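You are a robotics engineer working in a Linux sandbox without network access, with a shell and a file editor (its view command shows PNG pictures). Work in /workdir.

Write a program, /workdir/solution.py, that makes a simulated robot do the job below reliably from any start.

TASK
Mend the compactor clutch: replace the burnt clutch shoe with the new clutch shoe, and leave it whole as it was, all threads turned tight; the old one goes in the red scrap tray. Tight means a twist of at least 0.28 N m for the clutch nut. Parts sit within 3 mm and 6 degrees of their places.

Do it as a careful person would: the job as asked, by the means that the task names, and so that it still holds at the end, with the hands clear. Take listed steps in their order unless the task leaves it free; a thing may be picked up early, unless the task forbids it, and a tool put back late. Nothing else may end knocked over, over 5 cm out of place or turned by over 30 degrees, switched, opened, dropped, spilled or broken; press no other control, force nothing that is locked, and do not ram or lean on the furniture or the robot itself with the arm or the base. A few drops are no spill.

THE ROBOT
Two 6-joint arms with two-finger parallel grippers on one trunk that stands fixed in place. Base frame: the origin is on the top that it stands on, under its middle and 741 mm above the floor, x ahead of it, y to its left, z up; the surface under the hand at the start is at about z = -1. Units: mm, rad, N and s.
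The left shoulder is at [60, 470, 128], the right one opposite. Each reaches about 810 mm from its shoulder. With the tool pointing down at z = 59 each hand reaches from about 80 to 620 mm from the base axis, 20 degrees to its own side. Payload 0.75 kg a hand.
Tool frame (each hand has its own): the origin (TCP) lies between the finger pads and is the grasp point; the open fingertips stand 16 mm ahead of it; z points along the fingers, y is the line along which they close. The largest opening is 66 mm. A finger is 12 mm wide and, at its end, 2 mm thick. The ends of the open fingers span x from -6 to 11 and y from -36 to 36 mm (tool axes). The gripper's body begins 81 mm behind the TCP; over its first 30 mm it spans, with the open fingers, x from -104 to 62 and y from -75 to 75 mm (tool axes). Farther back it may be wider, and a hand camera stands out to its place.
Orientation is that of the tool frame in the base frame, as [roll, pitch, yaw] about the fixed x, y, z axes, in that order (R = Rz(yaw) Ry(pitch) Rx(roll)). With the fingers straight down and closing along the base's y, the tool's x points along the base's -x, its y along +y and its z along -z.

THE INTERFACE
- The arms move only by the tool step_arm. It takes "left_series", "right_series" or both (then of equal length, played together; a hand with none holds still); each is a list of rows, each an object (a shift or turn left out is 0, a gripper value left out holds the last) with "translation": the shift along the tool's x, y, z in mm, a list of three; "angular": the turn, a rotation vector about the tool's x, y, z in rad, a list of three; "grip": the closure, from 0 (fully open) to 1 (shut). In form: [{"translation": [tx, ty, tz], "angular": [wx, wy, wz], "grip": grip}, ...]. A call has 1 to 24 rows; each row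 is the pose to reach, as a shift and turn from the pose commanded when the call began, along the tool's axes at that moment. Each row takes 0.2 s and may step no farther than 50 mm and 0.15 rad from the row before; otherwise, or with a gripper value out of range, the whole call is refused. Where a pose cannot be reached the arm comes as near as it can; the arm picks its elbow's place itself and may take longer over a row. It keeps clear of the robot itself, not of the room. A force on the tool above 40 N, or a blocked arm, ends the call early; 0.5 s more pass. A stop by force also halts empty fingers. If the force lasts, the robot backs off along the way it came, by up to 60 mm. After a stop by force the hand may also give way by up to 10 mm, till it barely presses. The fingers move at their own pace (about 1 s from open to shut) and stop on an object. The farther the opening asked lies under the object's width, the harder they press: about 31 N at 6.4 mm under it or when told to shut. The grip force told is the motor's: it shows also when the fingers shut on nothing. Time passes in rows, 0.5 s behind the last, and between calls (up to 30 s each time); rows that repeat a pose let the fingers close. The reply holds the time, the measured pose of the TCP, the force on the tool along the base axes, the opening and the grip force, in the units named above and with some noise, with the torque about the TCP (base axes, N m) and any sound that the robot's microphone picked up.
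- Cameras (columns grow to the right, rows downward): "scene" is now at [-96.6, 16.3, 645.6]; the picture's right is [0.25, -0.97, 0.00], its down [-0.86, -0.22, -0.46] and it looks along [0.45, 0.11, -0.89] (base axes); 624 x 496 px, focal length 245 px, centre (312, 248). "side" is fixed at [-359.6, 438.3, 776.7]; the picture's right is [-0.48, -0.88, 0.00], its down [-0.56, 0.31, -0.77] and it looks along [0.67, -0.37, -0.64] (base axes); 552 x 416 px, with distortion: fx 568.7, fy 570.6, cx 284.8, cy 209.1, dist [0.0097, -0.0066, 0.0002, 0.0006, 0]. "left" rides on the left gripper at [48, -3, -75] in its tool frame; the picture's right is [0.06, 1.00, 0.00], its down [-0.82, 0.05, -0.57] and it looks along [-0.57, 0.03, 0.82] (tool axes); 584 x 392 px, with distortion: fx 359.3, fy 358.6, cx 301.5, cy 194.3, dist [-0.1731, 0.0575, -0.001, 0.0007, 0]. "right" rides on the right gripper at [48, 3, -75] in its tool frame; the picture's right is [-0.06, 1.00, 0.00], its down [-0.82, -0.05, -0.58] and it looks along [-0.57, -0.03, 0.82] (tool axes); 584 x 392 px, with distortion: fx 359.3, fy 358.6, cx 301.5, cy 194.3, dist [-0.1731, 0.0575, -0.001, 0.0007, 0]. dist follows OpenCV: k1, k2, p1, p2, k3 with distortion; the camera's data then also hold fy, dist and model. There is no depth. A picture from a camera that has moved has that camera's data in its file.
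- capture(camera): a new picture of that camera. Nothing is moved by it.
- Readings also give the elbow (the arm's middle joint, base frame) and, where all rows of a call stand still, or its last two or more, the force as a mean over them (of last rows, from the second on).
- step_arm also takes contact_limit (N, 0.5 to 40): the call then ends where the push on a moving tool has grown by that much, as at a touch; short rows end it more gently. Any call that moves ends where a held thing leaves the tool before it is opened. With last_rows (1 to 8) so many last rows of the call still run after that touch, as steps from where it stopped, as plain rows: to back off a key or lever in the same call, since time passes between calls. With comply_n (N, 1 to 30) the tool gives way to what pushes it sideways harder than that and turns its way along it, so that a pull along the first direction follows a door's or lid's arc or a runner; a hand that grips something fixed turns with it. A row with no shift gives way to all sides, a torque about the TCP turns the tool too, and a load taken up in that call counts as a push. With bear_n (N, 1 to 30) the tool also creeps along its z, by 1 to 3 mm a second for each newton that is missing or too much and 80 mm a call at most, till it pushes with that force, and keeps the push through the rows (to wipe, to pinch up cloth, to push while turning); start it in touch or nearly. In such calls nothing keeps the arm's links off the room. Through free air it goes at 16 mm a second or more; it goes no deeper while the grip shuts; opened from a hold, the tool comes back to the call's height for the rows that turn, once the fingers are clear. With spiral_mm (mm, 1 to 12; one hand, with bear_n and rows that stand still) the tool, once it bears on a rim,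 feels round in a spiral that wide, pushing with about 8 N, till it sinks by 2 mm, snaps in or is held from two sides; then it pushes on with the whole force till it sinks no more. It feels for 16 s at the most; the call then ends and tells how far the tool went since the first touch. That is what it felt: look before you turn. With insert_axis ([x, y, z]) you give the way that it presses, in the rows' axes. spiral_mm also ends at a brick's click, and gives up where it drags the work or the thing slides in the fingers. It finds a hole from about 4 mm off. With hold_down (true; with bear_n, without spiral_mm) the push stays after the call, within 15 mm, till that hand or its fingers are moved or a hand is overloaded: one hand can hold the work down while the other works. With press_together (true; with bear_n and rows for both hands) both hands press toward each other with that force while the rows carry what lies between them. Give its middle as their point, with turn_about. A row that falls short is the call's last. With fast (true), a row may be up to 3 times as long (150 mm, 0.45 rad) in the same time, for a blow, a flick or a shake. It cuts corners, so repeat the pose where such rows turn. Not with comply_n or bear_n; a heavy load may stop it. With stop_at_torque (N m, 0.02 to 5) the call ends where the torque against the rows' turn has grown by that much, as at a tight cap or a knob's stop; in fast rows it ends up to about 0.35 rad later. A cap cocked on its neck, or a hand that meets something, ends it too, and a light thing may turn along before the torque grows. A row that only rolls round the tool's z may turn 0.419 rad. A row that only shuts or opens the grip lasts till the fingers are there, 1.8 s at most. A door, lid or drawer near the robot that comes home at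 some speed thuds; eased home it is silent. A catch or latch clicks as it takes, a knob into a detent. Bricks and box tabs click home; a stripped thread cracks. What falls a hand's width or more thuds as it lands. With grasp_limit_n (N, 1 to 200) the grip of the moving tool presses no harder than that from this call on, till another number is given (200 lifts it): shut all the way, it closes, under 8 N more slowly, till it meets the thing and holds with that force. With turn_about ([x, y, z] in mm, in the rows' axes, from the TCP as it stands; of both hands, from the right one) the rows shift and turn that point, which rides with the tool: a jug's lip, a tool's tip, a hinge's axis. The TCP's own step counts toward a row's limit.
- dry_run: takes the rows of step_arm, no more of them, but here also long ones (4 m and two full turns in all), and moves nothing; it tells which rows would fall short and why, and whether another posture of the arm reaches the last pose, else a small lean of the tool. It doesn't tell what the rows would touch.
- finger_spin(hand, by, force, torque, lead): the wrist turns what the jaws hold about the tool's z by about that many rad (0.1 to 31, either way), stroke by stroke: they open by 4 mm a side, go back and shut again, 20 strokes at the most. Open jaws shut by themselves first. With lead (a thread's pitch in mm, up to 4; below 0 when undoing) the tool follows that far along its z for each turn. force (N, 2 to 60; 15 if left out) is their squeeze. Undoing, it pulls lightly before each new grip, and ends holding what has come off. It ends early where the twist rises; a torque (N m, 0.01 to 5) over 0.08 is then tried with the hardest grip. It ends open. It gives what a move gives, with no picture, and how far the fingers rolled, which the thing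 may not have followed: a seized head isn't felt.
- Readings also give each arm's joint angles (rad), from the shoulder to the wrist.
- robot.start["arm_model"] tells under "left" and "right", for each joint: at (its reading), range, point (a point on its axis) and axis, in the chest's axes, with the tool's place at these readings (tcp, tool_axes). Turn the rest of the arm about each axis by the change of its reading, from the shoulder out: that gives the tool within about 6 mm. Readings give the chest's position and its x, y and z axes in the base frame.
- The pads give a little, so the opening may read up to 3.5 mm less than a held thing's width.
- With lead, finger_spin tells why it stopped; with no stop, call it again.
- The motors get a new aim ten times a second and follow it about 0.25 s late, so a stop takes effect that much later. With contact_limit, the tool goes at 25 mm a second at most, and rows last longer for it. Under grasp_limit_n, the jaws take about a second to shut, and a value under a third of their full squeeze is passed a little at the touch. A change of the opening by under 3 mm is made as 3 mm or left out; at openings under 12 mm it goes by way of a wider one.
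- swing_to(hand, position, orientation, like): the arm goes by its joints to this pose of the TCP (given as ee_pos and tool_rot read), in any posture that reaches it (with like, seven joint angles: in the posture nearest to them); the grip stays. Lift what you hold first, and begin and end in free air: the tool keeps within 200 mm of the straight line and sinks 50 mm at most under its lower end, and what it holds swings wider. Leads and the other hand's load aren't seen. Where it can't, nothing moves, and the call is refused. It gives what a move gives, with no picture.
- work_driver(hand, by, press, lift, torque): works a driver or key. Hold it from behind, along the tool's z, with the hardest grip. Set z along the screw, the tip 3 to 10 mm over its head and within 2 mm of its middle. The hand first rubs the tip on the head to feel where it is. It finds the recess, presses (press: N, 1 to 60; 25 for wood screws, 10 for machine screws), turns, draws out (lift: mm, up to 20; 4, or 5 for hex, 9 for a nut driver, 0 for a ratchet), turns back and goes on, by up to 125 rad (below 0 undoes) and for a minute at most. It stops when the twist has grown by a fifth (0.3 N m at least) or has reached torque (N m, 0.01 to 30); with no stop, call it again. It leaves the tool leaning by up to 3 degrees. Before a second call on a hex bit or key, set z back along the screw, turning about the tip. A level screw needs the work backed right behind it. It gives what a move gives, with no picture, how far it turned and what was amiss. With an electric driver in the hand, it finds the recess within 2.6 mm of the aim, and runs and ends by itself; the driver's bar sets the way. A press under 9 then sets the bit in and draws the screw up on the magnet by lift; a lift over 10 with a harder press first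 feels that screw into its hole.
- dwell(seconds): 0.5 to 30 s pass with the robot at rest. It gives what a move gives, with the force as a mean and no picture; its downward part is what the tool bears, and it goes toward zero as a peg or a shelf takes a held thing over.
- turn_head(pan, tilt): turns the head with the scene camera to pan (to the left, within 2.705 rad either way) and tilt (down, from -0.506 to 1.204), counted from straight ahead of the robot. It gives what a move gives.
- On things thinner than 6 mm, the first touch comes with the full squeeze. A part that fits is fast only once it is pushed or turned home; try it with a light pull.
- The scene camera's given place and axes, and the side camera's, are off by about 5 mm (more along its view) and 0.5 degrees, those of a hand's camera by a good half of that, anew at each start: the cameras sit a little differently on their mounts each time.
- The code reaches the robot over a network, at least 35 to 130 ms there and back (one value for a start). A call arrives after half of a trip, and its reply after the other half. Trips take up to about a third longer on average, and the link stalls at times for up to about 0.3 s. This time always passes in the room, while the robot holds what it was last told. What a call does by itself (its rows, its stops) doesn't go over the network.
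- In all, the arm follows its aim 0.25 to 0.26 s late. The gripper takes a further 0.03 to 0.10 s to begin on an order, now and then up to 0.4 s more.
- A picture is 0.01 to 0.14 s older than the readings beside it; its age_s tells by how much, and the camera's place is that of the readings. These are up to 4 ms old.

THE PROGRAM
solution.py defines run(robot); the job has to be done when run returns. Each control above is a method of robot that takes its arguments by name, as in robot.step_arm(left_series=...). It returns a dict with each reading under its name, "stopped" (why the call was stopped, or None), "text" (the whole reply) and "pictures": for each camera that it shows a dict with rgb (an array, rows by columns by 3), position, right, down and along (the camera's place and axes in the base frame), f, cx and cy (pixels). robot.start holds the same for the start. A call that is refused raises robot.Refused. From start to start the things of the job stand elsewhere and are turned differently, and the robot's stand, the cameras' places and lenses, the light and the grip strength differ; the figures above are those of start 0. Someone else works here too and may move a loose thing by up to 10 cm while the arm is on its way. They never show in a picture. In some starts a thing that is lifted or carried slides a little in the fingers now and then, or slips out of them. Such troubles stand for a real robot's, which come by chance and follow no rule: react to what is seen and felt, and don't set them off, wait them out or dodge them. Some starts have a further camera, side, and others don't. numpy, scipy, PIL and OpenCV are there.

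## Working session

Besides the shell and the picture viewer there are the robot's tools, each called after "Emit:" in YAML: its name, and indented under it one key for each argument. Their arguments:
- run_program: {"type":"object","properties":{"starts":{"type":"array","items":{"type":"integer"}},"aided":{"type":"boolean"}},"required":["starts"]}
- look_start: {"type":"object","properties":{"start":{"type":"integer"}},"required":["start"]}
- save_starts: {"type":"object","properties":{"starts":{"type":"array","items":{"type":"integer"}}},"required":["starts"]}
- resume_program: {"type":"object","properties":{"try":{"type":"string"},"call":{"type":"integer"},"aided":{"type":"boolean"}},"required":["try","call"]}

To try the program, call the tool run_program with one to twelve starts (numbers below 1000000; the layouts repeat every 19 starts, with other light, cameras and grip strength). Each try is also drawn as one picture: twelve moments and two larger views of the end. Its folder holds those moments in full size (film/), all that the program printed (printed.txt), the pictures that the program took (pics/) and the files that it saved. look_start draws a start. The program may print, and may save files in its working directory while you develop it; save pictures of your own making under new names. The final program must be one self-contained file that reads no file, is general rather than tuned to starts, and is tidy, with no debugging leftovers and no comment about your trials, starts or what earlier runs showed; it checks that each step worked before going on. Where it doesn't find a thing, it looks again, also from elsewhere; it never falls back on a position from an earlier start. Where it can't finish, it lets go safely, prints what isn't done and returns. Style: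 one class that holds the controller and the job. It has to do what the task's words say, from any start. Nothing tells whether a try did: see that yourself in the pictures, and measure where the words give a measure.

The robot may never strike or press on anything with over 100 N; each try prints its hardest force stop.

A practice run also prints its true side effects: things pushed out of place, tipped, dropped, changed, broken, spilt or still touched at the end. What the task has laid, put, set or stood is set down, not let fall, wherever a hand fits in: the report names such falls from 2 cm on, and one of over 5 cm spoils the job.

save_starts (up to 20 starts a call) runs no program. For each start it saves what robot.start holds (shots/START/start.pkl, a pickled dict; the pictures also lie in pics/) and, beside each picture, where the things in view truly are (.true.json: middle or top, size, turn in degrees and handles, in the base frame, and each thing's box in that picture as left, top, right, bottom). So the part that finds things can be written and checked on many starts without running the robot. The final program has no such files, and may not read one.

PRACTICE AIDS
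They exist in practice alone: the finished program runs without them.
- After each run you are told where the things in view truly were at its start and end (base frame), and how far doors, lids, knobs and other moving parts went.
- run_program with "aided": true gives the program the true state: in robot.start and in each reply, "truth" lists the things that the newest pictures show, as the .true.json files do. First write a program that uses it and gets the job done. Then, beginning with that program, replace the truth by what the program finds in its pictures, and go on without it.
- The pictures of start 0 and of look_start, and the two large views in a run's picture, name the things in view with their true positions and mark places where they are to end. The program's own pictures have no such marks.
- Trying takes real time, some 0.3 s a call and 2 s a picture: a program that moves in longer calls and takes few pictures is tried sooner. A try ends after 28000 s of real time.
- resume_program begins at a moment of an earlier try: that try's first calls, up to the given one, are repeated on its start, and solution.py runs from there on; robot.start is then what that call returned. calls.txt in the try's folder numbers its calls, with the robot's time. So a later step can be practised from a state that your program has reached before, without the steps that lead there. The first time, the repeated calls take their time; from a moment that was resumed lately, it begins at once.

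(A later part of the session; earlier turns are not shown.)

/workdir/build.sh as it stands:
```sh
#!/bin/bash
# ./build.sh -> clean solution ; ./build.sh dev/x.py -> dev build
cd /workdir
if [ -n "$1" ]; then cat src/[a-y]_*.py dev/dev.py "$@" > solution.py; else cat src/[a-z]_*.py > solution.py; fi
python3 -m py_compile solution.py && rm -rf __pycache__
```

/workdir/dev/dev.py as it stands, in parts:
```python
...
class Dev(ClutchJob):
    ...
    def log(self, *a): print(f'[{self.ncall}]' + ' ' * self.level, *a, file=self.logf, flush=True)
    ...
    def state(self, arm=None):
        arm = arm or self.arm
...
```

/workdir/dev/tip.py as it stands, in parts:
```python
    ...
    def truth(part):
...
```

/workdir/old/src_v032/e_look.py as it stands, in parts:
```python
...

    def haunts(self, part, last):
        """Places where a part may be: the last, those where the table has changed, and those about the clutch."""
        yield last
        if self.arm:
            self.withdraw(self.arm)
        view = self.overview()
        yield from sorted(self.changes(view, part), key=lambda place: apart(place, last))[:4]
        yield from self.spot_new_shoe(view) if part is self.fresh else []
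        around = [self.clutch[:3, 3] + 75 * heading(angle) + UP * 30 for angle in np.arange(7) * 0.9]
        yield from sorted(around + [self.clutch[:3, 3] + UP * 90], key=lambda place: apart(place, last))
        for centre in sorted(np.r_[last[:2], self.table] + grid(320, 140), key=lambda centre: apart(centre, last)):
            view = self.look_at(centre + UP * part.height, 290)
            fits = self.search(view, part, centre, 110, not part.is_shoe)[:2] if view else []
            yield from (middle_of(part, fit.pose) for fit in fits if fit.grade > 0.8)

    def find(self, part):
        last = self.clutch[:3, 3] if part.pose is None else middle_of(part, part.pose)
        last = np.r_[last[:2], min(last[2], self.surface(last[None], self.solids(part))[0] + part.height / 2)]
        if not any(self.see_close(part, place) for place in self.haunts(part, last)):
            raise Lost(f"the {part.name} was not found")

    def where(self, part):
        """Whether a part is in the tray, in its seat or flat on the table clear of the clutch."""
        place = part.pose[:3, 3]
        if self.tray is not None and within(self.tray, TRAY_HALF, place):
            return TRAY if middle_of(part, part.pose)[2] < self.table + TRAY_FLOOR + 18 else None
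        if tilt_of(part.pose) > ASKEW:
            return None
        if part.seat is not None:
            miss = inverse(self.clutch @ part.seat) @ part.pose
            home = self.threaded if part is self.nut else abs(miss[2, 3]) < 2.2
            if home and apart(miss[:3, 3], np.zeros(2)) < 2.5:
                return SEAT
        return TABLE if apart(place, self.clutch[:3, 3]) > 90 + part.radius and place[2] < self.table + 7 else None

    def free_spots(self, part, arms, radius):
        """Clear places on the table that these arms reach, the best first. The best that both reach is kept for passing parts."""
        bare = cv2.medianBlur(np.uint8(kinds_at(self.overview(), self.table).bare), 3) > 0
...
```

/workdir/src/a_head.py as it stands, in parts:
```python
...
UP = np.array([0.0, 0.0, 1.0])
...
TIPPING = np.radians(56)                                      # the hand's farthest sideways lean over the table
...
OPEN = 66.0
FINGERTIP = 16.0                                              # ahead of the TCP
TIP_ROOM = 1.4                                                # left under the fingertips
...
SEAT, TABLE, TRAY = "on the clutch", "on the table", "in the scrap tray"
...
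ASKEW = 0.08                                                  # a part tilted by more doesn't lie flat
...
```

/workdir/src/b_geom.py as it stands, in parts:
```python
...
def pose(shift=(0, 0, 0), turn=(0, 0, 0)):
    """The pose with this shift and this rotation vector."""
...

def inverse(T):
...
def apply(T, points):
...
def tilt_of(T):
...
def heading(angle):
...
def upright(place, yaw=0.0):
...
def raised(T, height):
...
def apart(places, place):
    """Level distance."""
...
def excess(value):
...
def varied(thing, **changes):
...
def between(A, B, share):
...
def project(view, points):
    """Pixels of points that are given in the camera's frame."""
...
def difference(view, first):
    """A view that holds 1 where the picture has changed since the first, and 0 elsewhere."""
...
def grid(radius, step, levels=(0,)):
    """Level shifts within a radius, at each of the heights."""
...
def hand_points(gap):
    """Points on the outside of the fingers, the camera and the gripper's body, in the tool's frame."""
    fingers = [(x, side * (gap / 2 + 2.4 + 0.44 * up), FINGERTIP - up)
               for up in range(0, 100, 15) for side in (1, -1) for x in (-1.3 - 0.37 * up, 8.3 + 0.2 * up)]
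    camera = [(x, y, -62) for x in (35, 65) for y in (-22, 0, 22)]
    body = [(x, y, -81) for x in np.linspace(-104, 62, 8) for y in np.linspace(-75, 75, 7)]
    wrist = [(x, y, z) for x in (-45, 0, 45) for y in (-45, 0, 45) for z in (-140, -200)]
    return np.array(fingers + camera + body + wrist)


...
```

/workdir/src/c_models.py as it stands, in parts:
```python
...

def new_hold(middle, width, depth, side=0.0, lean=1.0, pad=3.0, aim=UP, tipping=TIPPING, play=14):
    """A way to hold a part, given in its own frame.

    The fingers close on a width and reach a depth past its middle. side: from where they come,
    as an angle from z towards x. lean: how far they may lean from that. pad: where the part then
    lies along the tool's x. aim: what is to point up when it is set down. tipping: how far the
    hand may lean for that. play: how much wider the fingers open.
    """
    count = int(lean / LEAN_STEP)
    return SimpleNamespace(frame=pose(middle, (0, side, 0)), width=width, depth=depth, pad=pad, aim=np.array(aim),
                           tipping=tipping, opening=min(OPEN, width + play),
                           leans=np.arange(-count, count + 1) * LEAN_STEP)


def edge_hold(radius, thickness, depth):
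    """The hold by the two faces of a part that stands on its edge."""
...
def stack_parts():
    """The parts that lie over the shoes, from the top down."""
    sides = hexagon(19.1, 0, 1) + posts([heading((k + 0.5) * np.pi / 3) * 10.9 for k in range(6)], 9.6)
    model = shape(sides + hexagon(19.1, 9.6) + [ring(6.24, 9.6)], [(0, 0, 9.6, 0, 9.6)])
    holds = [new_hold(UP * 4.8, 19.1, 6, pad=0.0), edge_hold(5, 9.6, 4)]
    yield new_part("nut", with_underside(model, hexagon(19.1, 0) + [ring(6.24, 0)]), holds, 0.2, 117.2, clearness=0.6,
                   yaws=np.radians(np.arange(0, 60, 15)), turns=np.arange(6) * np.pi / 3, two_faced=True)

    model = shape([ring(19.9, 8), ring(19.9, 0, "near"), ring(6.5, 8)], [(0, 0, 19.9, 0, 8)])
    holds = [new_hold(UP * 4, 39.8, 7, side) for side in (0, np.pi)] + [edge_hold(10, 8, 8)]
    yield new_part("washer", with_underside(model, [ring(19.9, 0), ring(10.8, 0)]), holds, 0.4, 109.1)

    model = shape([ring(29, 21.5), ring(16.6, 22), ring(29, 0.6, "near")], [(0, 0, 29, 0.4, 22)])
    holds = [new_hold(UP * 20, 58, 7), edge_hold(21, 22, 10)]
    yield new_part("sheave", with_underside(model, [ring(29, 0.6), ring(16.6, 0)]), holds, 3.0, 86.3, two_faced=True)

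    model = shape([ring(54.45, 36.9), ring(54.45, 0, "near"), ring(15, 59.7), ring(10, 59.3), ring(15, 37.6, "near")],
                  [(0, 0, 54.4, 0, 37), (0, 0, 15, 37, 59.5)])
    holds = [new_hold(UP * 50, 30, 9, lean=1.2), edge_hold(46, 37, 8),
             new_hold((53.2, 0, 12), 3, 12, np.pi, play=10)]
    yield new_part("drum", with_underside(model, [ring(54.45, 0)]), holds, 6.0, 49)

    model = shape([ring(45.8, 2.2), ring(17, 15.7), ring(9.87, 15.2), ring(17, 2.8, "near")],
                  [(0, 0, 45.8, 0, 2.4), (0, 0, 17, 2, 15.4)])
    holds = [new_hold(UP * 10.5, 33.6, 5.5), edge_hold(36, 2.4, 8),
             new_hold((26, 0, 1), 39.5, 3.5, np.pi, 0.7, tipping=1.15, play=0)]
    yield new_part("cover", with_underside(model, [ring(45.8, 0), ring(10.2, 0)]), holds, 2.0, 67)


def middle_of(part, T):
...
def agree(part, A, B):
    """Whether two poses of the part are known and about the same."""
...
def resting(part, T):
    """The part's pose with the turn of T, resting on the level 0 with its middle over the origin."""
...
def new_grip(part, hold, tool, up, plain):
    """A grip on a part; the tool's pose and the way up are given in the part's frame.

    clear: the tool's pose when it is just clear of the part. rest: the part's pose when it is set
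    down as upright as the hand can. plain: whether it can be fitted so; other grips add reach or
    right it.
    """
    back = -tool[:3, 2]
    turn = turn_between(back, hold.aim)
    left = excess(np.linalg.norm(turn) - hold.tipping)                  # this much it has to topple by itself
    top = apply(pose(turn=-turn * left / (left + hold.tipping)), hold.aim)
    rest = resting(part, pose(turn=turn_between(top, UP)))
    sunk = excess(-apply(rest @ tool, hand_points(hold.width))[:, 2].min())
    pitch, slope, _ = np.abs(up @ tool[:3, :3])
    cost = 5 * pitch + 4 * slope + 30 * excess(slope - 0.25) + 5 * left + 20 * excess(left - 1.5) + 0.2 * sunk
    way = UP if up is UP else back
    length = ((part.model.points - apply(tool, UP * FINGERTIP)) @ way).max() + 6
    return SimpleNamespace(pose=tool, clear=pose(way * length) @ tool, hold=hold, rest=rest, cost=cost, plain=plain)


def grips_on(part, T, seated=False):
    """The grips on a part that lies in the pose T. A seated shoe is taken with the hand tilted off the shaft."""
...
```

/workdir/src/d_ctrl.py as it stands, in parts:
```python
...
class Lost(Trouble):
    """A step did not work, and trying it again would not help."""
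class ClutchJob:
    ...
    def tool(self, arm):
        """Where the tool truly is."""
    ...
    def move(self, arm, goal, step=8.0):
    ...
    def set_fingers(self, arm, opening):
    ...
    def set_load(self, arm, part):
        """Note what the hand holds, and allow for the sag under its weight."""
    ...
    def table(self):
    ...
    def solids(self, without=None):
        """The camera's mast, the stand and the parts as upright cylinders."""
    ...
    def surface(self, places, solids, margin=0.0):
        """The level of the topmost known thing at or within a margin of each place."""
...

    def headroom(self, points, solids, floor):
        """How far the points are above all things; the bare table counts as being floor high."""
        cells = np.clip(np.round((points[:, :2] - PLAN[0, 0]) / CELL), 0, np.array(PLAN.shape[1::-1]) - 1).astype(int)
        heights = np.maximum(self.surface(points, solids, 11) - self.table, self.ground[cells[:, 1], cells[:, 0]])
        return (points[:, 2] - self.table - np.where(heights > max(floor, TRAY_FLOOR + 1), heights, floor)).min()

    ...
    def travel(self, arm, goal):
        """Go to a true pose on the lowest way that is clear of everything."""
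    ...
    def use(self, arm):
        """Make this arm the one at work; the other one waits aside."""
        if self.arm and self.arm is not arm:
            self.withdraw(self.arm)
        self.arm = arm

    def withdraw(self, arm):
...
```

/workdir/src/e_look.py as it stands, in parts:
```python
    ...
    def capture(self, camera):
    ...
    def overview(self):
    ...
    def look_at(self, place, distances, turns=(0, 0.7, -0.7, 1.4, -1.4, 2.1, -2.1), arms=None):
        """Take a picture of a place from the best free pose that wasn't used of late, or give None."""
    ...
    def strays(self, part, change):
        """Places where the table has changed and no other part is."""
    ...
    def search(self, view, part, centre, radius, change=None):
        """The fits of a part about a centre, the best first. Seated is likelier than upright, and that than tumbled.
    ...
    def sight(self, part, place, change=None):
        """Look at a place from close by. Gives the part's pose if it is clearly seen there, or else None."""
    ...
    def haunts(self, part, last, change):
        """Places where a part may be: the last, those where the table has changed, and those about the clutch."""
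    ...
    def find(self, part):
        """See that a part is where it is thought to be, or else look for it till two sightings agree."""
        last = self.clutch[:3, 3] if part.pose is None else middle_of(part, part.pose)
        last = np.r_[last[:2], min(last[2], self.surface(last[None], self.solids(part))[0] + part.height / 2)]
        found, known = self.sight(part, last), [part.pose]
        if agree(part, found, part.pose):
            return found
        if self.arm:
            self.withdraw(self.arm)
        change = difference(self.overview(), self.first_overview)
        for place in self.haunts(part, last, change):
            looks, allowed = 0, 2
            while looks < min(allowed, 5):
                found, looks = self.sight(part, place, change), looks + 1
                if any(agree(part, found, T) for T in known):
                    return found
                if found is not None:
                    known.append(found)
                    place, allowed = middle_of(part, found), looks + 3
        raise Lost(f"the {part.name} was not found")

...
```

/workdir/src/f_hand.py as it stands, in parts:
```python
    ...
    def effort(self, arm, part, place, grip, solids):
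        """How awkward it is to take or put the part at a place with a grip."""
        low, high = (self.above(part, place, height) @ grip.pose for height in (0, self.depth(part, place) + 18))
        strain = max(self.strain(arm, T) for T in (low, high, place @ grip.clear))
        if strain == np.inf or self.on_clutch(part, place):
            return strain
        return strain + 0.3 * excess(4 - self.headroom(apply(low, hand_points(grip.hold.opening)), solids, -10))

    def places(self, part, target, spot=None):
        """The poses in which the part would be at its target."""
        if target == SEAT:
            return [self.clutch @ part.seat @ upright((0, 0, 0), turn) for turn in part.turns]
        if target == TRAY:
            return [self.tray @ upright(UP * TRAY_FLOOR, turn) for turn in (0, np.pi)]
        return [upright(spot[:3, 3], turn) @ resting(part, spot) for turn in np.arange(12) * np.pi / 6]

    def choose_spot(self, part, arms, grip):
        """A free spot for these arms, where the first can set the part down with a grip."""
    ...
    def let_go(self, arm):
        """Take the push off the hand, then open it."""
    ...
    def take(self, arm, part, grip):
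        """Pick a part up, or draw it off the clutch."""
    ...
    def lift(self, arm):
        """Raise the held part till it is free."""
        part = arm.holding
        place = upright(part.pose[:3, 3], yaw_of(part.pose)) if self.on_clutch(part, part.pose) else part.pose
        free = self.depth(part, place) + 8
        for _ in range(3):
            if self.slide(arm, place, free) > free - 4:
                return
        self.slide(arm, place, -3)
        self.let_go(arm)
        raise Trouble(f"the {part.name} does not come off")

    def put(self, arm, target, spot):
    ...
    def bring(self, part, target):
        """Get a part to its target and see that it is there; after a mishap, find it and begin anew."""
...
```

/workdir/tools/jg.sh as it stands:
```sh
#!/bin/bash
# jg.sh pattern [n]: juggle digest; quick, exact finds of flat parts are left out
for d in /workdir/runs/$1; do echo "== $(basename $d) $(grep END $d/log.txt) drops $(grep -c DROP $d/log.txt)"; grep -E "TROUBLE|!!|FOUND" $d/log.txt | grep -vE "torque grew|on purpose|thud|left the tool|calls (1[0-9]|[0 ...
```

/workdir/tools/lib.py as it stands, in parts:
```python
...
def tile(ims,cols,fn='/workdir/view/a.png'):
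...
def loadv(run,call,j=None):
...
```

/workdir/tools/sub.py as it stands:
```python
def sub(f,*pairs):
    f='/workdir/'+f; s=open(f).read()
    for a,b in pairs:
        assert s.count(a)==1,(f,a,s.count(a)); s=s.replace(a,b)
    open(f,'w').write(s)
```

```bash
cd /workdir && cat > tools/L.sh <<'E'
#!/bin/bash
awk -F'[][]' -v a=$2 -v b=$3 '$2>=a && $2<=b' /workdir/runs/$1/log.txt | grep -E "$4" | sed -e 's/  */ /g' -e 's/ (<.*>) -> / -> /' -e 's/ -> None//' | cut -c1-${5:-150}
E
chmod +x tools/L.sh; tools/L.sh 033_start15 442 530 "plan|slide|held|let_go|grasp|TROUB"; echo; tools/L.sh 033_start11 567 582 "plan|settle|see|grasp|TROUB"; echo; tools/L.sh 033_start12 912 930 "plan|settle|see|grasp|TROUB"; ls runs/033_start15/v | grep -E "^0(4[4-9]|5[01])" | tr '\n' ' '
```

```text
[443] plan drum on the table -> (right grip(w3 back[ 0. -0.61 -0.79] rest86 c10.7) on the table <[ 376. -317.8 52.6] y0 t86.2>) | r [-288.2 -89.9 97. 
[453] grasp drum | r [-159.6 -24.6 51.2] t36.7 F[0.3 2.5 0.4] Tz0.05 gap4.1/31.2
[455] slide to (8.00) -> 7.46 | r [-158.5 -24.5 59.1] t36.5 F[ 0.4 0.6 -6.1] Tz-0.04 gap4.2/31.9 part[-211.7 -33.8 68. ]
[459] held [ 9.67 53.67 -4.02] t142.5 change [0. 0. 0.] [0. 0. 0.] False
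[466] slide to (-20) -> -20.59 | r [ 74.9 -292.7 102.6] t56.3 F[-1.8 0.6 -4.8] Tz0.01 gap2.6/31.0 part[ 24.1 -273.2 97.1]
[468] let_go | r [ 75.1 -291.2 103. ] t56.8 F[-0.4 0.1 -0.8] Tz0.01 gap12.6/0.1
[489] plan drum on the table -> (right grip(w3 back[ 0. 0.77 -0.64] rest74 c8.7) on the table <[ 116. -131.4 50.5] y-0 t73.6>) | r [ 61.7 -361.8 123.6
[498] grasp drum | r [ 26.3 -338.4 42.5] t22.5 F[ 1.1 -1.3 2. ] Tz-0.08 gap5.1/30.5
[500] slide to (8.00) -> 7.35 | r [ 25.9 -339.4 50.1] t22.4 F[-0.2 -0.2 -5.3] Tz-0.02 gap4.6/30.9 part[ 41.1 -288.6 64.6]
[504] held [12.08 53.48 -3.8 ] t129.3 change [0. 0. 0.] [0. 0. 0.] False
[511] slide to (-20) -> -20.39 | r [-165.9 -50. 100.9] t55.7 F[ 0.9 0.4 -2.8] Tz0.06 gap2.7/30.5 part[-207.1 -85.6 93.1]
[513] let_go | r [-167.6 -49.4 101.9] t56.1 F[-0.6 0.2 -0.6] Tz0.04 gap12.8/0.1

[568] plan cover on the table -> (right grip(w39.5 back[ 0.31 0.53 -0.79] rest76 c8.8) on the table <[ 327.8 -505.4 35. ] y-22 t76.3>) | r [ -21.7 -22
[572] see cover sup 0.83 n 110 [ -12.6 -162.1 20. ] y-117.1 t167.0
[575] settle x3 miss 0.57 | r [ -37.9 -136.2 64.3] t24.9 F[-0.6 0.2 -2.2] Tz-0.04 gap48.0/0.0
[580] settle x4 miss 0.87 | r [ -21. -136.6 29.2] t24.9 F[2.4 0.4 3.2] Tz0.07 gap48.0/0.1
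[581] TROUBLE in grasp the fingers did not close on the cover | r [ -21.1 -135.9 31. ] t25.2 F[ 1.3 -0.3 5.5] Tz0.1 gap35.9/20.5

[912] see nut:any sup 0.87 n 101 [-31.8 -87.3 1.4] y37.9 t0.1
[913] plan nut on the clutch -> (right grip(w19.1 back[-0. -0. 1.] rest0 c0.0) on the clutch None) | r [ -27.5 -137.1 44.3] t17.7 F[-0.5 0.9 0.7] Tz-0
[918] see nut sup 0.84 n 104 [-32.3 -86.8 1.3] y37.5 t0.2
[920] settle x2 miss 0.90 | r [-31.5 -87.1 33.1] t0.2 F[ 0.3 -0.5 -0.1] Tz0.0 gap40.9/0.0
[928] settle x7 miss 8.93 | r [-28.5 -80.1 27.5] t1.8 F[ 2.6 4.2 10.4] Tz-0.21 gap40.9/0.0
[929] TROUBLE in grasp the fingers did not close on the nut | r [-28.1 -80.2 27.5] t1.9 F[ 0.6 -0.1 10.7] Tz-0.06 gap0.0/19.1
0441_1405_drum:any.jpg 0446_1406_drum.jpg 0459_1407_drum.jpg 0481_1434_drum:any.jpg 0485_1459_drum:any.jpg 0487_1483_drum:any.jpg 0493_1484_drum.jpg 0504_1485_drum.jpg 
```

```bash
cd /workdir && python3 tools/vv.py 3 0.55 033_start15:441,459,487,504 033_start11:572 033_start12:918
```

```text
(no output)
```

View /workdir/view/a.png

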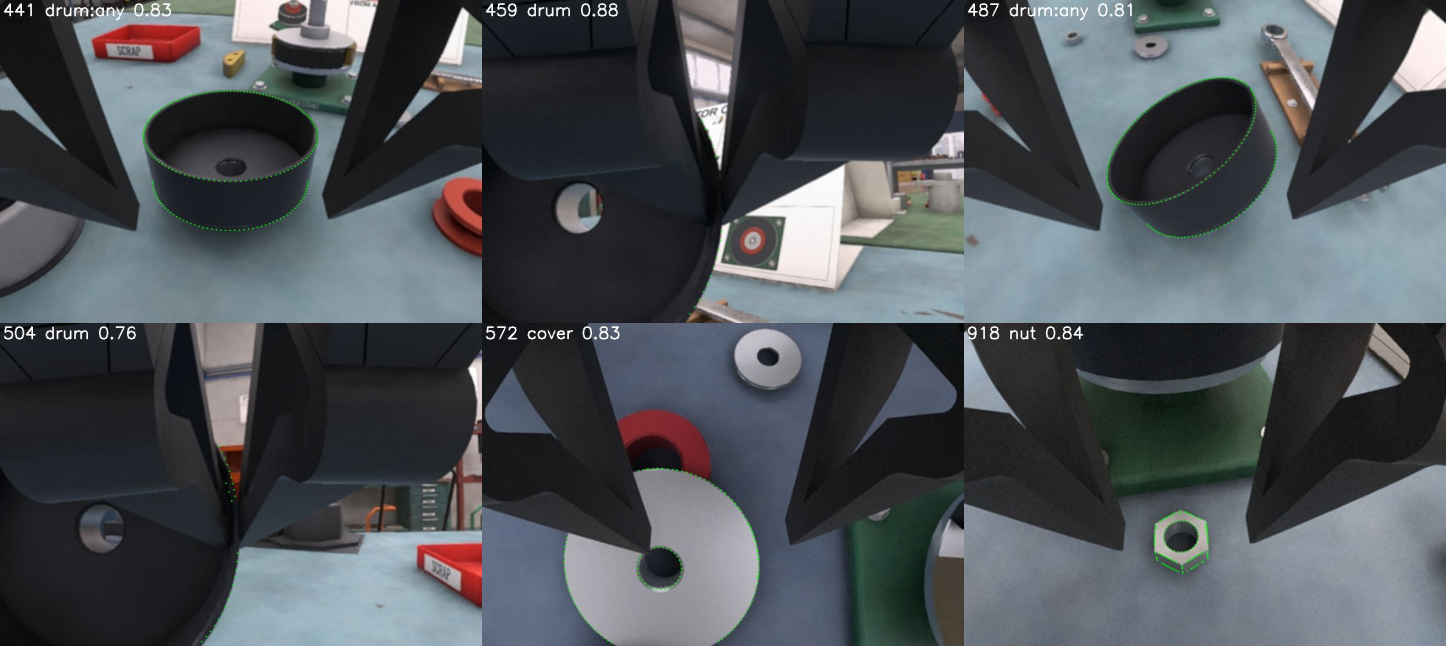

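```bash
cd /workdir && python3 - <<'E'
exec(open('tools/sub.py').read())
sub('src/f_hand.py',
('''        return [upright(spot[:3, 3], turn) @ resting(part, spot) for turn in np.arange(12) * np.pi / 6]
''','''        middle = middle_of(part, spot)
        return [upright(middle, turn) @ pose(-middle) @ spot for turn in np.arange(12) * np.pi / 6]
'''),
('''        return strain + 0.3 * excess(4 - self.headroom(apply(low, hand_points(grip.hold.opening)), solids, -10))
''','''        hand = apply(low, hand_points(grip.hold.opening))
        return strain + sum(weight * excess(4 - self.headroom(hand, solids, -10, margin))
                            for weight, margin in ((0.1, 12), (0.6, 4)))
'''),
('''        self.let_go(arm)
        self.move(arm, pose((place @ (arm.grip.clear - arm.grip.pose))[:3, 3]) @ self.tool(arm), 4)
''','''        self.leave(arm, part, place)

    def leave(self, arm, part, place):
        """Let go and draw back. From under a part that is to topple, the lower finger goes along the table."""
        self.let_go(arm)
        T, way = self.tool(arm), (place @ (arm.grip.clear - arm.grip.pose))[:3, 3]
        if tilt_of(place) > ASKEW:
            room = apply(T, UP * FINGERTIP)[2] - self.table - TIP_ROOM
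            self.set_fingers(arm, max(arm.gap, 2 * room / (abs(T[2, 1]) + 1e-3)))
            way = heading(np.arctan2(way[1], way[0])) * (part.radius + 15)
        self.move(arm, pose(way) @ T, 4)
'''))
sub('src/d_ctrl.py',('def headroom(self, points, solids, floor):','def headroom(self, points, solids, floor, margin=11):'),('heights = np.maximum(self.surface(points, solids, 11) - self.table, self.ground[cells[:, 1], cells[:, 0]])','heights = np.maximum(self.surface(points, solids, margin) - self.table, self.ground[cells[:, 1], cells[:, 0]])'))
sub('src/b_geom.py',('np.linspace(-104, 62, 8) for y in np.linspace(-75, 75, 7)','np.linspace(-104, 62, 12) for y in np.linspace(-75, 75, 11)'))
sub('src/c_models.py',('new_hold((53.2, 0, 12), 3, 12, np.pi, play=10)','new_hold((53.2, 0, 12), 4, 12, np.pi, aim=(0, 1, 0.04), play=10)'),('39.5, 3.5, np.pi, 0.7, tipping=1.15, play=0)','37.5, 3.5, np.pi, 0.7, tipping=1.15, play=2)'))
E
cat > dev/flip.py <<'E'
class Flipper(Dev):
    """Upsets parts on purpose and has them righted."""
    def upset(self, part, tilt):
        holds = part.holds
        part.holds = [varied(holds[0], aim=-UP, tipping=1.25)] + holds[1:]
        try:
            part.pose = self.find(part); solids = self.solids(part)
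            G = [g for g in grips_on(part, part.pose) if g.hold is part.holds[0]]
            if part.is_shoe:
                G = [g for g in G if g.plain]
                for g in G: g.rest = resting(part, pose(turn=(0, self.rng.choice([-1.25, 1.25]), 0)))
            else: G = [g for g in G if tilt_of(g.rest) > 1.6]
            arm, g = min(product(self.arms, G), key=lambda o: self.effort(o[0], part, part.pose, o[1], solids) + o[1].cost)
            spot = self.choose_spot(part, [arm], g); self.take(arm, part, g)
            place = min(self.places(part, TABLE, spot), key=lambda p: self.effort(arm, part, raised(p, 25), g, solids))
            T = raised(place, 12) @ inverse(arm.held)
            T = raised(T, excess(self.table + 6 - apply(T, hand_points(OPEN))[:, 2].min()))
            self.travel(arm, T); self.set_load(arm, None); self.set_fingers(arm, OPEN)
            self.move(arm, self.tool(arm) @ pose((0, 0, -45)))
        except Trouble as e: self.log('TROUBLE upset', e)
        part.holds = holds
    def find(self, part):
        n = self.ncall; T = super().find(part)
        self.log('FOUND', part.name, 'calls', self.ncall - n, (middle_of(part, T) - self.clutch[:3, 3]).round(), 't%.0f' % np.degrees(tilt_of(T)))
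        return T
    def steps(self):
        self.rng = np.random.default_rng(int(time.time() * 1000) % 2 ** 31)
        for name, f in super().steps():
            yield name, f
            part = self.fresh if name == 'find the clutch' else ([p for p in self.stack if name == 'take off the ' + p.name] + [None])[0]
            for k in range(ROUNDS if part else 0):
                yield 'u', lambda part=part: (self.log('UPSET', part.name), self.upset(part, 0), self.bring(part, TABLE))
ROUNDS = 2
def run(robot):
    t=time.time(); j=Flipper(robot); j.run(); j.log('END real %.0f cpu %.0f'%(time.time()-t,time.process_time()))
E
./build.sh dev/flip.py
```

```text
(no output)
```

Emit:
run_program:
  starts: [8,11,15,6]
  aided: true

```text
start 8: the program ran to its end; ended at 1332 s after 227 calls; force stops 0; side effects: none; picture: runs/034_start8/film.png
truly, at the start (base frame, mm): clutch shoe middle [52.0, -192.0, 5.0], turned 58.0 degrees; clutch drum middle [274.0, -63.0, 74.0], turned -104.0 degrees; belt sheave middle [274.0, -63.0, 92.0], turned -104.0 degrees; cup washer middle [274.0, -63.0, 108.0], turned -104.0 degrees; clutch nut middle [274.0, -63.0, 117.0], turned -104.0 degrees; red scrap tray top [426.0, 207.0, -1.0], turned -100.0 degrees; leaflet middle [527.0, -230.0, 128.0], turned -107.0 degrees; spanner middle [320.0, -307.0, 14.0], turned -104.0 degrees; scrap tray middle [426.0, 207.0, 13.0], turned -100.0 degrees
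truly, at the end (base frame, mm): clutch shoe middle [-46.0, -252.0, 5.0], turned -127.0 degrees; clutch drum middle [274.0, -63.0, 74.0], turned -104.0 degrees; belt sheave middle [274.0, -63.0, 92.0], turned -104.0 degrees; cup washer middle [274.0, -63.0, 108.0], turned -104.0 degrees; clutch nut middle [274.0, -63.0, 117.0], turned -104.0 degrees; red scrap tray top [426.0, 207.0, -1.0], turned -100.0 degrees; spanner middle [320.0, -307.0, 14.0], turned -104.0 degrees; leaflet middle [527.0, -230.0, 128.0], turned -107.0 degrees; scrap tray middle [426.0, 207.0, 13.0], turned -100.0 degrees
Stopped, as the new shoe was not found. Not done: u; take off the nut; u; u; take off the washer; u; u; take off the sheave; u; u; take off the drum; u; u; take off the cover; u; u; put the burnt shoe in the scrap tray; fit the new shoe; fit the cover; fit the drum; fit the sheave; fit the washer; screw the nut on and tighten it.

start 11: the program ran to its end; ended at 1906 s after 939 calls; force stops 0; side effects: none; picture: runs/034_start11/film.png
truly, at the start (base frame, mm): clutch shoe middle [354.0, -232.0, 0.0], turned 166.0 degrees; clutch drum middle [310.0, -66.0, 69.0], turned -89.0 degrees; belt sheave middle [310.0, -66.0, 87.0], turned -89.0 degrees; cup washer middle [310.0, -66.0, 103.0], turned -89.0 degrees; clutch nut middle [310.0, -66.0, 115.0], turned -139.0 degrees; red scrap tray top [382.0, 236.0, -6.0], turned -85.0 degrees; spanner middle [420.0, -288.0, 9.0], turned -88.0 degrees; scrap tray middle [382.0, 236.0, 8.0], turned -85.0 degrees; leaflet middle [606.0, 15.0, 123.0], turned -88.0 degrees
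truly, at the end (base frame, mm): 
Stopped, as the drum is not on the table: the drum slipped from the fingers. Not done: u; u; take off the cover; u; u; put the burnt shoe in the scrap tray; fit the new shoe; fit the cover; fit the drum; fit the sheave; fit the washer; screw the nut on and tighten it.

start 15: the program ran to its end; ended at 2217 s after 1045 calls; force stops 0; side effects: none; picture: runs/034_start15/film.png
truly, at the start (base frame, mm): clutch shoe middle [342.0, 54.0, 9.0], turned 109.0 degrees; clutch drum middle [337.0, -71.0, 78.0], turned -76.0 degrees; belt sheave middle [337.0, -71.0, 96.0], turned -76.0 degrees; cup washer middle [337.0, -71.0, 112.0], turned -76.0 degrees; clutch nut middle [337.0, -71.0, 124.0], turned -112.0 degrees; red scrap tray top [342.0, 240.0, 3.0], turned -72.0 degrees; scrap tray middle [342.0, 240.0, 17.0], turned -72.0 degrees; spanner middle [494.0, -263.0, 18.0], turned -76.0 degrees; leaflet middle [630.0, -18.0, 132.0], turned -68.0 degrees
truly, at the end (base frame, mm): clutch shoe middle [249.0, 137.0, 9.0], turned -91.0 degrees; clutch shoe middle [348.0, -34.0, 55.0], turned 74.0 degrees; shoe cover middle [337.0, -71.0, 74.0], turned 21.0 degrees; clutch drum middle [312.0, -557.0, 54.0], turned 152.0 degrees; belt sheave middle [175.0, -143.0, 10.0], turned 161.0 degrees; cup washer middle [75.0, -153.0, 3.0], turned 28.0 degrees; clutch nut middle [299.0, -217.0, 4.0], turned -87.0 degrees; burnt clutch shoe middle [300.0, -80.0, 55.0], turned -166.0 degrees; red scrap tray top [361.0, 252.0, 3.0], turned -68.0 degrees; scrap tray middle [361.0, 252.0, 17.0], turned -68.0 degrees; spanner middle [494.0, -263.0, 18.0], turned -76.0 degrees
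Stopped, as the drum is not on the table: the drum slipped from the fingers. Not done: u; take off the cover; u; u; put the burnt shoe in the scrap tray; fit the new shoe; fit the cover; fit the drum; fit the sheave; fit the washer; screw the nut on and tighten it.

start 6: the program ran to its end; ended at 2188 s after 543 calls; force stops 0; side effects: none; picture: runs/034_start6/film.png
truly, at the start (base frame, mm): clutch shoe middle [210.0, -254.0, 1.0], turned -20.0 degrees; clutch drum middle [266.0, -21.0, 70.0], turned -78.0 degrees; belt sheave middle [266.0, -21.0, 88.0], turned -78.0 degrees; cup washer middle [266.0, -21.0, 104.0], turned -78.0 degrees; clutch nut middle [266.0, -21.0, 116.0], turned -133.0 degrees; red scrap tray top [279.0, 290.0, -5.0], turned -74.0 degrees; spanner middle [417.0, -218.0, 10.0], turned -77.0 degrees; leaflet middle [560.0, -9.0, 123.0], turned -73.0 degrees; scrap tray middle [279.0, 290.0, 8.0], turned -74.0 degrees
truly, at the end (base frame, mm): clutch shoe middle [-55.0, -167.0, 2.0], turned -180.0 degrees; clutch drum middle [266.0, -20.0, 70.0], turned -83.0 degrees; belt sheave middle [266.0, -20.0, 88.0], turned -83.0 degrees; cup washer middle [266.0, -20.0, 104.0], turned -83.0 degrees; clutch nut middle [266.0, -21.0, 116.0], turned -133.0 degrees; red scrap tray top [279.0, 290.0, -5.0], turned -74.0 degrees; scrap tray middle [279.0, 290.0, 8.0], turned -74.0 degrees; spanner middle [417.0, -218.0, 10.0], turned -77.0 degrees
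Stopped, as the new shoe was not found. Not done: u; take off the nut; u; u; take off the washer; u; u; take off the sheave; u; u; take off the drum; u; u; take off the cover; u; u; put the burnt shoe in the scrap tray; fit the new shoe; fit the cover; fit the drum; fit the sheave; fit the washer; screw the nut on and tighten it.
```

```bash
cd /workdir && cat > tools/fl.py <<'E'
import sys,glob,re
for d in sorted(glob.glob('/workdir/runs/'+sys.argv[1])):
    out='== '+d[14:]
    for l in open(d+'/log.txt'):
        c=l[1:l.index(']')] if l[0]=='[' else ''
        if 'UPSET' in l: out+='\n'+c+' '+l.split('UPSET ')[1].strip()+':'
        elif 'DROP' in l: out+='\n'+c+' '+l.split('DROP ')[1].split('|')[0]+':'
        elif 'FOUND' in l: n=int(re.search(r'calls (\d+)',l)[1]); out+=' '+re.search(r' (t\d+)',l)[1]+(f'({n}c@{c})' if n>30 else '')
        elif ' plan ' in l and '->' in l: out+=' >'+re.search(r'rest(\d+)',l)[1]
        elif 'TROUBLE' in l and 'purpose' not in l: out+=f' [{c} '+' '.join(l.split('TROUBLE ')[1].split('|')[0].split()[1:7])+']'
        elif '!! force' in l and not out.endswith('F'): out+=f' {c}F'
    print(out)
E
python3 tools/fl.py '034_*'
```

```text
== 034_start11
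29 new shoe: t0 t180 >117 t90 >27 t0
144 new shoe: t1 [152 take the new shoe is no] [152 the new shoe is no longer] t0 t0 >0 t0
244 nut: t1 t0
273 nut: t0 t0 t0 >0 t0
334 washer: t0 t91 >34 t0
401 washer: t0 t1 t0 >0 t1
466 sheave: t0 t0
494 sheave: t0 t1 t0 >0 t0
564 drum: t0 t90 >34 [608 travel the drum slipped from the] t180 >124 t179 >124 t149 >92 t180 >124 t150 >92 t179 >124 t177 >88 t180 >124
== 034_start15
26 new shoe: t0 t91 >27 t90 >27 t0
139 new shoe: t0 t90 >27 196F t0 t0 >0 t0
281 nut: t0 t1
311 nut: t0 t90 >34 t0 t0 >0 t0
406 washer: t0 [419 travel the washer slipped from the] [419 the washer slipped from the fingers] t0
430 washer: t1 t0 t0 >0 t1
495 sheave: t0 t0
529 sheave: t0 t1 t0 >0 [583 travel the drum slipped from the] t49(51c@636) >0 t0
670 drum: t0 [677 take the drum is no longer] [677 the drum is no longer where] t0
699 drum: t0 t90 >34 t180 >124 t180 >111 t150 >88 864F t180 >124 [891 travel the drum slipped from the] t180 >124 t150 >92 t150 >88 t149 >88
== 034_start6
31 new shoe: t1 t90 >27 84F t90 >27 t0
144 new shoe: t0 t90 >27 t90 >27 237F t90 >27 t90 >27 319F t90 >27 t180 >117 [541 find the new shoe was not]
== 034_start8
31 new shoe: t0 t0
74 new shoe: t0 [226 find the new shoe was not]
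```

```bash
cd /workdir && tools/L.sh 034_start8 92 125 "see|travel|strays" 120 | grep -v ":up" | uniq | head -24; echo; tools/L.sh 034_start6 395 425 "plan|see|strays" 120 | grep -v ":up" | uniq | head
```

```text
[93] travel <[ 25.7 -176.7 48.7] y-90 t108.3> | r [-249.3 -114. 54.3] t71.9 F[-0.2 -0.8 -1.2] Tz0.0 gap22.4/33.0 part[-2
[98] travel <[ 52.2 -221.5 81.3] y-40 t180.0> | r [-221.4 -161.5 85.9] t0.7 F[ 0.4 2.3 -0.5] Tz0.02 gap65.9/0.1
[101] travel <[ 300. -446.6 300. ] y180 t180.0> | r [ 24.3 -380.3 301.6] t1.6 F[-2.3 0.4 -1.7] Tz0.05 gap65.9/0.0
[104] travel <[ -49.7 -197.3 81.3] y-160 t180.0> | r [-321. -133.7 84.9] t1.7 F[ 1. -1.7 -0.2] Tz0.07 gap65.9/0.1
[105] see none
[106] travel <[ -47.1 -156. 81.3] y160 t180.0> | r [-323.8 -93.2 86.8] t0.2 F[ 1.1 -2.9 0.2] Tz0.05 gap65.9/0.0
[107] see none
[107] strays new shoe ns -> ([ 30.08 -196.89 4.61] [ -44.75 -181.13 4.61]) | r [-323.8 -93.2 86.8] t0.2 F[ 1.1 -2.9 0.2]
[109] travel <[ 33. -257.1 81.3] y-84 t180.0> | r [-243.9 -192.9 90.2] t1.1 F[-0.2 1.5 -0.4] Tz-0.02 gap65.9/0.0
[110] see none
[111] travel <[ 71.1 -241.1 81.3] y-44 t180.0> | r [-204.6 -178.7 84.5] t0.5 F[-1.3 -2.1 -0.1] Tz-0.01 gap65.9/0.1
[112] see none
[113] travel <[ 41.6 -171.1 119.2] y10 t180.0> | r [-232.9 -108.5 123.9] t0.1 F[ 0.4 -1.8 -0.3] Tz-0.04 gap65.9/0.1
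[114] see new_shoe:any sup 0.50 n 87 [-300.3 -166. 6.5] y49.8 t21.2
[115] travel <[ -20.2 -264.5 119.2] y-70 t180.0> | r [-295.2 -201.3 125.3] t0.5 F[0.4 2.1 0.5] Tz0.06 gap65.9/0.1
[116] see none
[117] travel <[ 182.4 -150.9 101.3] y-112 t180.0> | r [-94.5 -87.7 106.6] t0.8 F[ 0. -0.9 -0.1] Tz-0.01 gap65.9/0.1
[118] see none
[119] travel <[ 223.6 -154.5 101.3] y-71 t180.0> | r [-51. -91.3 107.4] t0.3 F[-1. -1.5 -0.8] Tz-0.03 gap65.9/0.0
[120] see new_shoe:any sup 0.46 n 113 [-30.1 -72.5 35.7] y58.1 t74.6
[122] travel <[184.8 -86.9 101.3] y-109 t180.0> | r [-90.2 -23.3 108.3] t0.2 F[-0.3 0.1 0.4] Tz-0.02 gap65.9/0.1
[123] see new_shoe:any sup 0.44 n 71 [-64.2 7.6 36.9] y-91.4 t92.1
[125] travel <[154.1 -59.2 101.3] y-149 t180.0> | r [-120.4 3.3 106.4] t0.1 F[-1.2 -2.4 -0.7] Tz0.03 gap65.9/0.1

[402] see new_shoe sup 0.52 n 105 [-270.4 -180.5 36. ] y-178.4 t117.6
[421] see new_shoe:any sup 0.85 n 151 [-311.4 -145.3 11. ] y82.3 t89.9
[423] see new_shoe:any sup 0.82 n 165 [-331.6 -144. 10.7] y21.7 t90.5
[423] strays new shoe ns -> ([ 215.16 -256.03 0.54] [ 2.51 -204.83 0.54] [ 140.34 -248.15 0.54]) | r [-236.5 -214.6 85.9
[425] see new_shoe:any sup 0.58 n 75 [-288.3 -151.3 28.1] y-78.6 t74.8
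```

```bash
cd /workdir && cat > /tmp/t.py <<'E'
exec(open('/workdir/tools/lib.py').read())
import os
ims=[]
for run,c0,P in (('034_start6',421,(-55,-167,2)),('034_start8',104,(-46,-252,5))):
    cs=sorted(int(os.path.basename(f)[:4]) for f in glob.glob(f'/workdir/runs/{run}/p/0*.pkl'))
    c=[c for c in cs if c<=c0 and c>c0-10 and not hasattr(loadv(run,c),'mount')][-1]
    v=loadv(run,c); im=np.ascontiguousarray(v.rgb[...,::-1]); uv=project(v,apply(inverse(v.camera),np.array(P,float))); cv2.circle(im,uv.astype(int).tolist(),22,(0,0,255),1); ims.append(im[200:]); print(c,uv,v.truth['clutch shoe']['centre'])
tile(ims,2)
E
python3 /tmp/t.py
```

```text
419 [379.39 353.15] [-5.0, -204.0, 2.0]
102 [438.85 371.53] [2.0, -196.0, 5.0]
```

View /workdir/view/a.png

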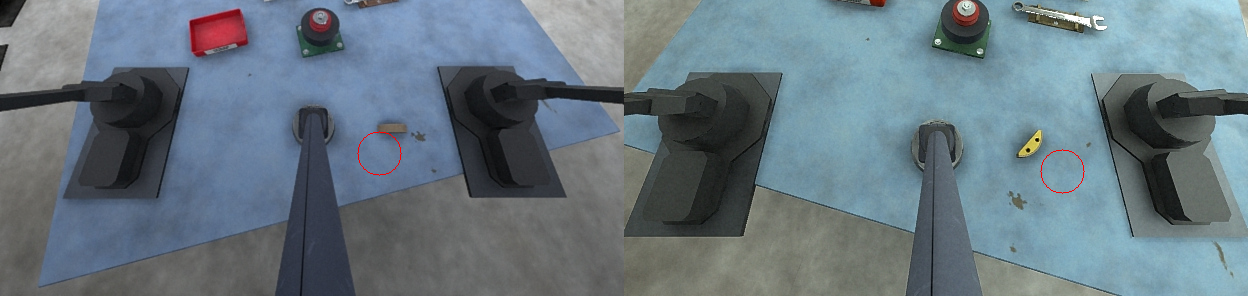

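```bash
cd /workdir && cat >> tools/sub.py <<'E'

def cut(f,a,b,new,ind='    '):
    s=open(f).read(); i=s.index(ind+'def '+a+'('); k=s.index(ind+'def '+b+'('); open(f,'w').write(s[:i]+new+s[k:])
E
python3 - <<'E'
exec(open('tools/sub.py').read())
cut('src/e_look.py','haunts','where','''    def haunts(self, part, last):
        """Places where a stray part may be, in rounds of widening reach, each with what has changed in the overview."""
        def nearest(places):
            return sorted(places, key=lambda place: apart(place, last))

        about = self.clutch[:3, 3] + [UP * 90, *(75 * heading(angle) + UP * 30 for angle in np.arange(7) * 0.9)]
        afar = np.r_[last[:2], self.table + part.height] + grid(320, 140)
        for places, regions in (([last], []), ([], []), (about, []), ([], afar), ([], [])):
            self.use(None)
            change = difference(self.overview(), self.first_overview)
            for place in nearest([*places, *nearest(self.strays(part, change))[:3]]):
                yield place, change
            for centre in nearest(regions):
                view = self.look_at(centre, [290])
                for fit in self.search(view, part, centre, 110, change)[:2] if view else []:
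                    if fit.grade > 0.8:
                        yield middle_of(part, fit.pose), change

    def find(self, part):
        """The part's pose: see that it is where it is thought to be, or else look for it till two sightings agree."""
        last = self.clutch[:3, 3] if part.pose is None else middle_of(part, part.pose)
        last = np.r_[last[:2], min(last[2], self.surface(last[None], self.solids(part))[0] + part.height / 2)]
        found, known = self.sight(part, last), [part.pose]
        if agree(part, found, part.pose):
            return found
        for place, change in self.haunts(part, last):
            looks, allowed = 0, 2
            while looks < min(allowed, 5):
                found, looks = self.sight(part, place, change), looks + 1
                if any(agree(part, found, T) for T in known):
                    return found
                if found is not None:
                    known.append(found)
                    place, allowed = middle_of(part, found), looks + 3
        raise Lost(f"the {part.name} was not found")

''')
sub('src/d_ctrl.py',('"""Make this arm the one at work; the other one waits aside."""','"""Make this arm, or none, the one at work; an idle arm waits aside."""'))
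sub('src/g_job.py',('''            if self.arm:
                self.withdraw(self.arm)
''','''            self.use(None)
'''))
sub('src/c_models.py',
('''aim=UP, tipping=TIPPING, play=14):''','''play=14, aim=UP, tipping=TIPPING, slack=0.65):'''),
('''    lies along the tool's x. aim: what is to point up when it is set down. tipping: how far the
    hand may lean for that. play: how much wider the fingers open.
''','''    lies along the tool's x. play: how much wider the fingers open. aim: what is to point up when
    the part is set down. tipping: how far the hand may lean for that. slack: how far the part
    topples by itself.
'''),
('tipping=tipping, opening=','tipping=tipping, slack=slack, opening='),
('20 * excess(left - 1.5)','20 * excess(left - hold.slack)'),
('holds = [new_hold(UP * 4, 39.8, 7, side) for side','holds = [new_hold(UP * 4, 39.8, 7, side, slack=1.5) for side'),
('''    holds = [new_hold(UP * 50, 30, 9, lean=1.2), edge_hold(46, 37, 8),
             new_hold((53.2, 0, 12), 4, 12, np.pi, aim=(0, 1, 0.04), play=10)]
''','''    holds = [new_hold(UP * 50, 30, 9, lean=1.2),
             new_hold((53.2, 0, 12), 4, 12, np.pi, play=10, aim=(0, 1, 0.04), slack=0)]
'''),
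('0.7, tipping=1.15, play=2)','0.7, play=2, tipping=1.15, slack=1.4)'))
E
cat > dev/flip2.py <<'E'
class F2(Flipper):
    def snap(self, arm, tag):
        self.capture(arm.name); cv2.imwrite(f'v/{self.ncall:04d}_000_{tag}.jpg', cv2.resize(np.uint8(self.lastpic['rgb'])[::-1, ::-1, ::-1], None, fx=1.5, fy=1.5)); self.log('SNAP', tag, self.state())
    def let_go(self, arm):
        self.tip = sys._getframe(1).f_code.co_name == 'leave' and tilt_of(arm.grip.rest) > .1
        if self.tip: self.snap(arm, 'down')
        super().let_go(arm)
        if self.tip: self.snap(arm, 'open')
    def move(self, arm, goal, step=8.0):
        if sys._getframe(1).f_code.co_name == 'leave' and self.tip:
            super().move(arm, between(self.tool(arm), goal, .3), step); self.snap(arm, 'part')
            super().move(arm, goal, step); self.snap(arm, 'away')
        else: super().move(arm, goal, step)
    def steps(self):
        return list(super().steps())[:3]
def run(robot):
    t=time.time(); j=F2(robot); j.run(); j.log('END real %.0f cpu %.0f'%(time.time()-t,time.process_time()))
E
./build.sh dev/flip.py dev/flip2.py
```

```text
(no output)
```

Emit:
run_program:
  starts: [6]
  aided: true

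```text
start 6: the program ran to its end; ended at 656 s after 243 calls; force stops 0; side effects: none; picture: runs/035_start6/film.png
truly, at the start (base frame, mm): clutch shoe middle [210.0, -254.0, 1.0], turned -20.0 degrees; clutch drum middle [266.0, -21.0, 70.0], turned -78.0 degrees; belt sheave middle [266.0, -21.0, 88.0], turned -78.0 degrees; cup washer middle [266.0, -21.0, 104.0], turned -78.0 degrees; clutch nut middle [266.0, -21.0, 116.0], turned -133.0 degrees; red scrap tray top [279.0, 290.0, -5.0], turned -74.0 degrees; spanner middle [417.0, -218.0, 10.0], turned -77.0 degrees; leaflet middle [560.0, -9.0, 123.0], turned -73.0 degrees; scrap tray middle [279.0, 290.0, 8.0], turned -74.0 degrees
truly, at the end (base frame, mm): clutch shoe middle [11.0, -188.0, 1.0], turned -3.0 degrees; clutch drum middle [266.0, -21.0, 70.0], turned -78.0 degrees; belt sheave middle [266.0, -21.0, 88.0], turned -78.0 degrees; cup washer middle [266.0, -21.0, 104.0], turned -78.0 degrees; clutch nut middle [266.0, -21.0, 116.0], turned -133.0 degrees; red scrap tray top [279.0, 290.0, -5.0], turned -74.0 degrees; scrap tray middle [279.0, 290.0, 8.0], turned -74.0 degrees; spanner middle [417.0, -218.0, 10.0], turned -77.0 degrees
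```

```bash
cd /workdir && python3 tools/fl.py '035_*'; grep SNAP runs/035_start6/log.txt | sed 's/  */ /g' | cut -c1-100 | head -12; python3 tools/vv.py 4 0.42 035_start6:$(grep SNAP runs/035_start6/log.txt | head -12| sed 's/\].*//;s/\[//' | paste -sd,)
```

```text
== 035_start6
31 new shoe: t1 t90 >34 t0(31c@121)
121 new shoe: t0 t90 >28 t91 >27 t0
[82] SNAP down | r [-108.6 -99.9 24.9] t57.2 F[-1. -2.9 7.6] Tz0.04 gap20.0/21.2 part[-115.4 -93.3 7
[85] SNAP open | r [-108.1 -99.3 25.7] t57.3 F[ 0.5 -0.1 -0.2] Tz0.07 gap29.9/0.3
[88] SNAP part | r [-100.7 -110.3 29.1] t58.1 F[0.8 1. 0.1] Tz-0.03 gap37.0/0.1
[90] SNAP away | r [ -81.4 -143.7 27.9] t58.1 F[ 1. 2. -0.8] Tz-0.01 gap36.8/0.1
[179] SNAP down | r [-123. -168.6 30.8] t56.6 F[ 0.9 -3.8 10.1] Tz0.05 gap20.0/20.9 part[-131.3 -169
[182] SNAP open | r [-123.2 -168.7 31.1] t56.7 F[ 0.4 0.6 -0.6] Tz0.03 gap29.9/0.0
[185] SNAP part | r [-110.9 -174.4 32.9] t57.4 F[-2.5 -1. 2.3] Tz-0.05 gap49.5/0.0
[187] SNAP away | r [ -78. -189.9 33. ] t57.7 F[-3. 0.5 3.1] Tz-0.02 gap49.2/0.1
[221] SNAP down | r [-253.5 -160.9 22.5] t56.3 F[ 1.1 -7.4 14. ] Tz-0.92 gap20.0/21.3 part[-262.4 -1
[224] SNAP open | r [-254.1 -160. 23.6] t56.7 F[ 2.3 -0.9 3.5] Tz0.02 gap29.2/0.0
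[227] SNAP part | r [-238.7 -157.9 25.1] t57.1 F[-0.2 -1.4 0.9] Tz-0.01 gap32.2/0.0
[229] SNAP away | r [-202.4 -158.9 24.9] t57.4 F[-2.2 -0.4 2.2] Tz-0.09 gap32.0/0.1
```

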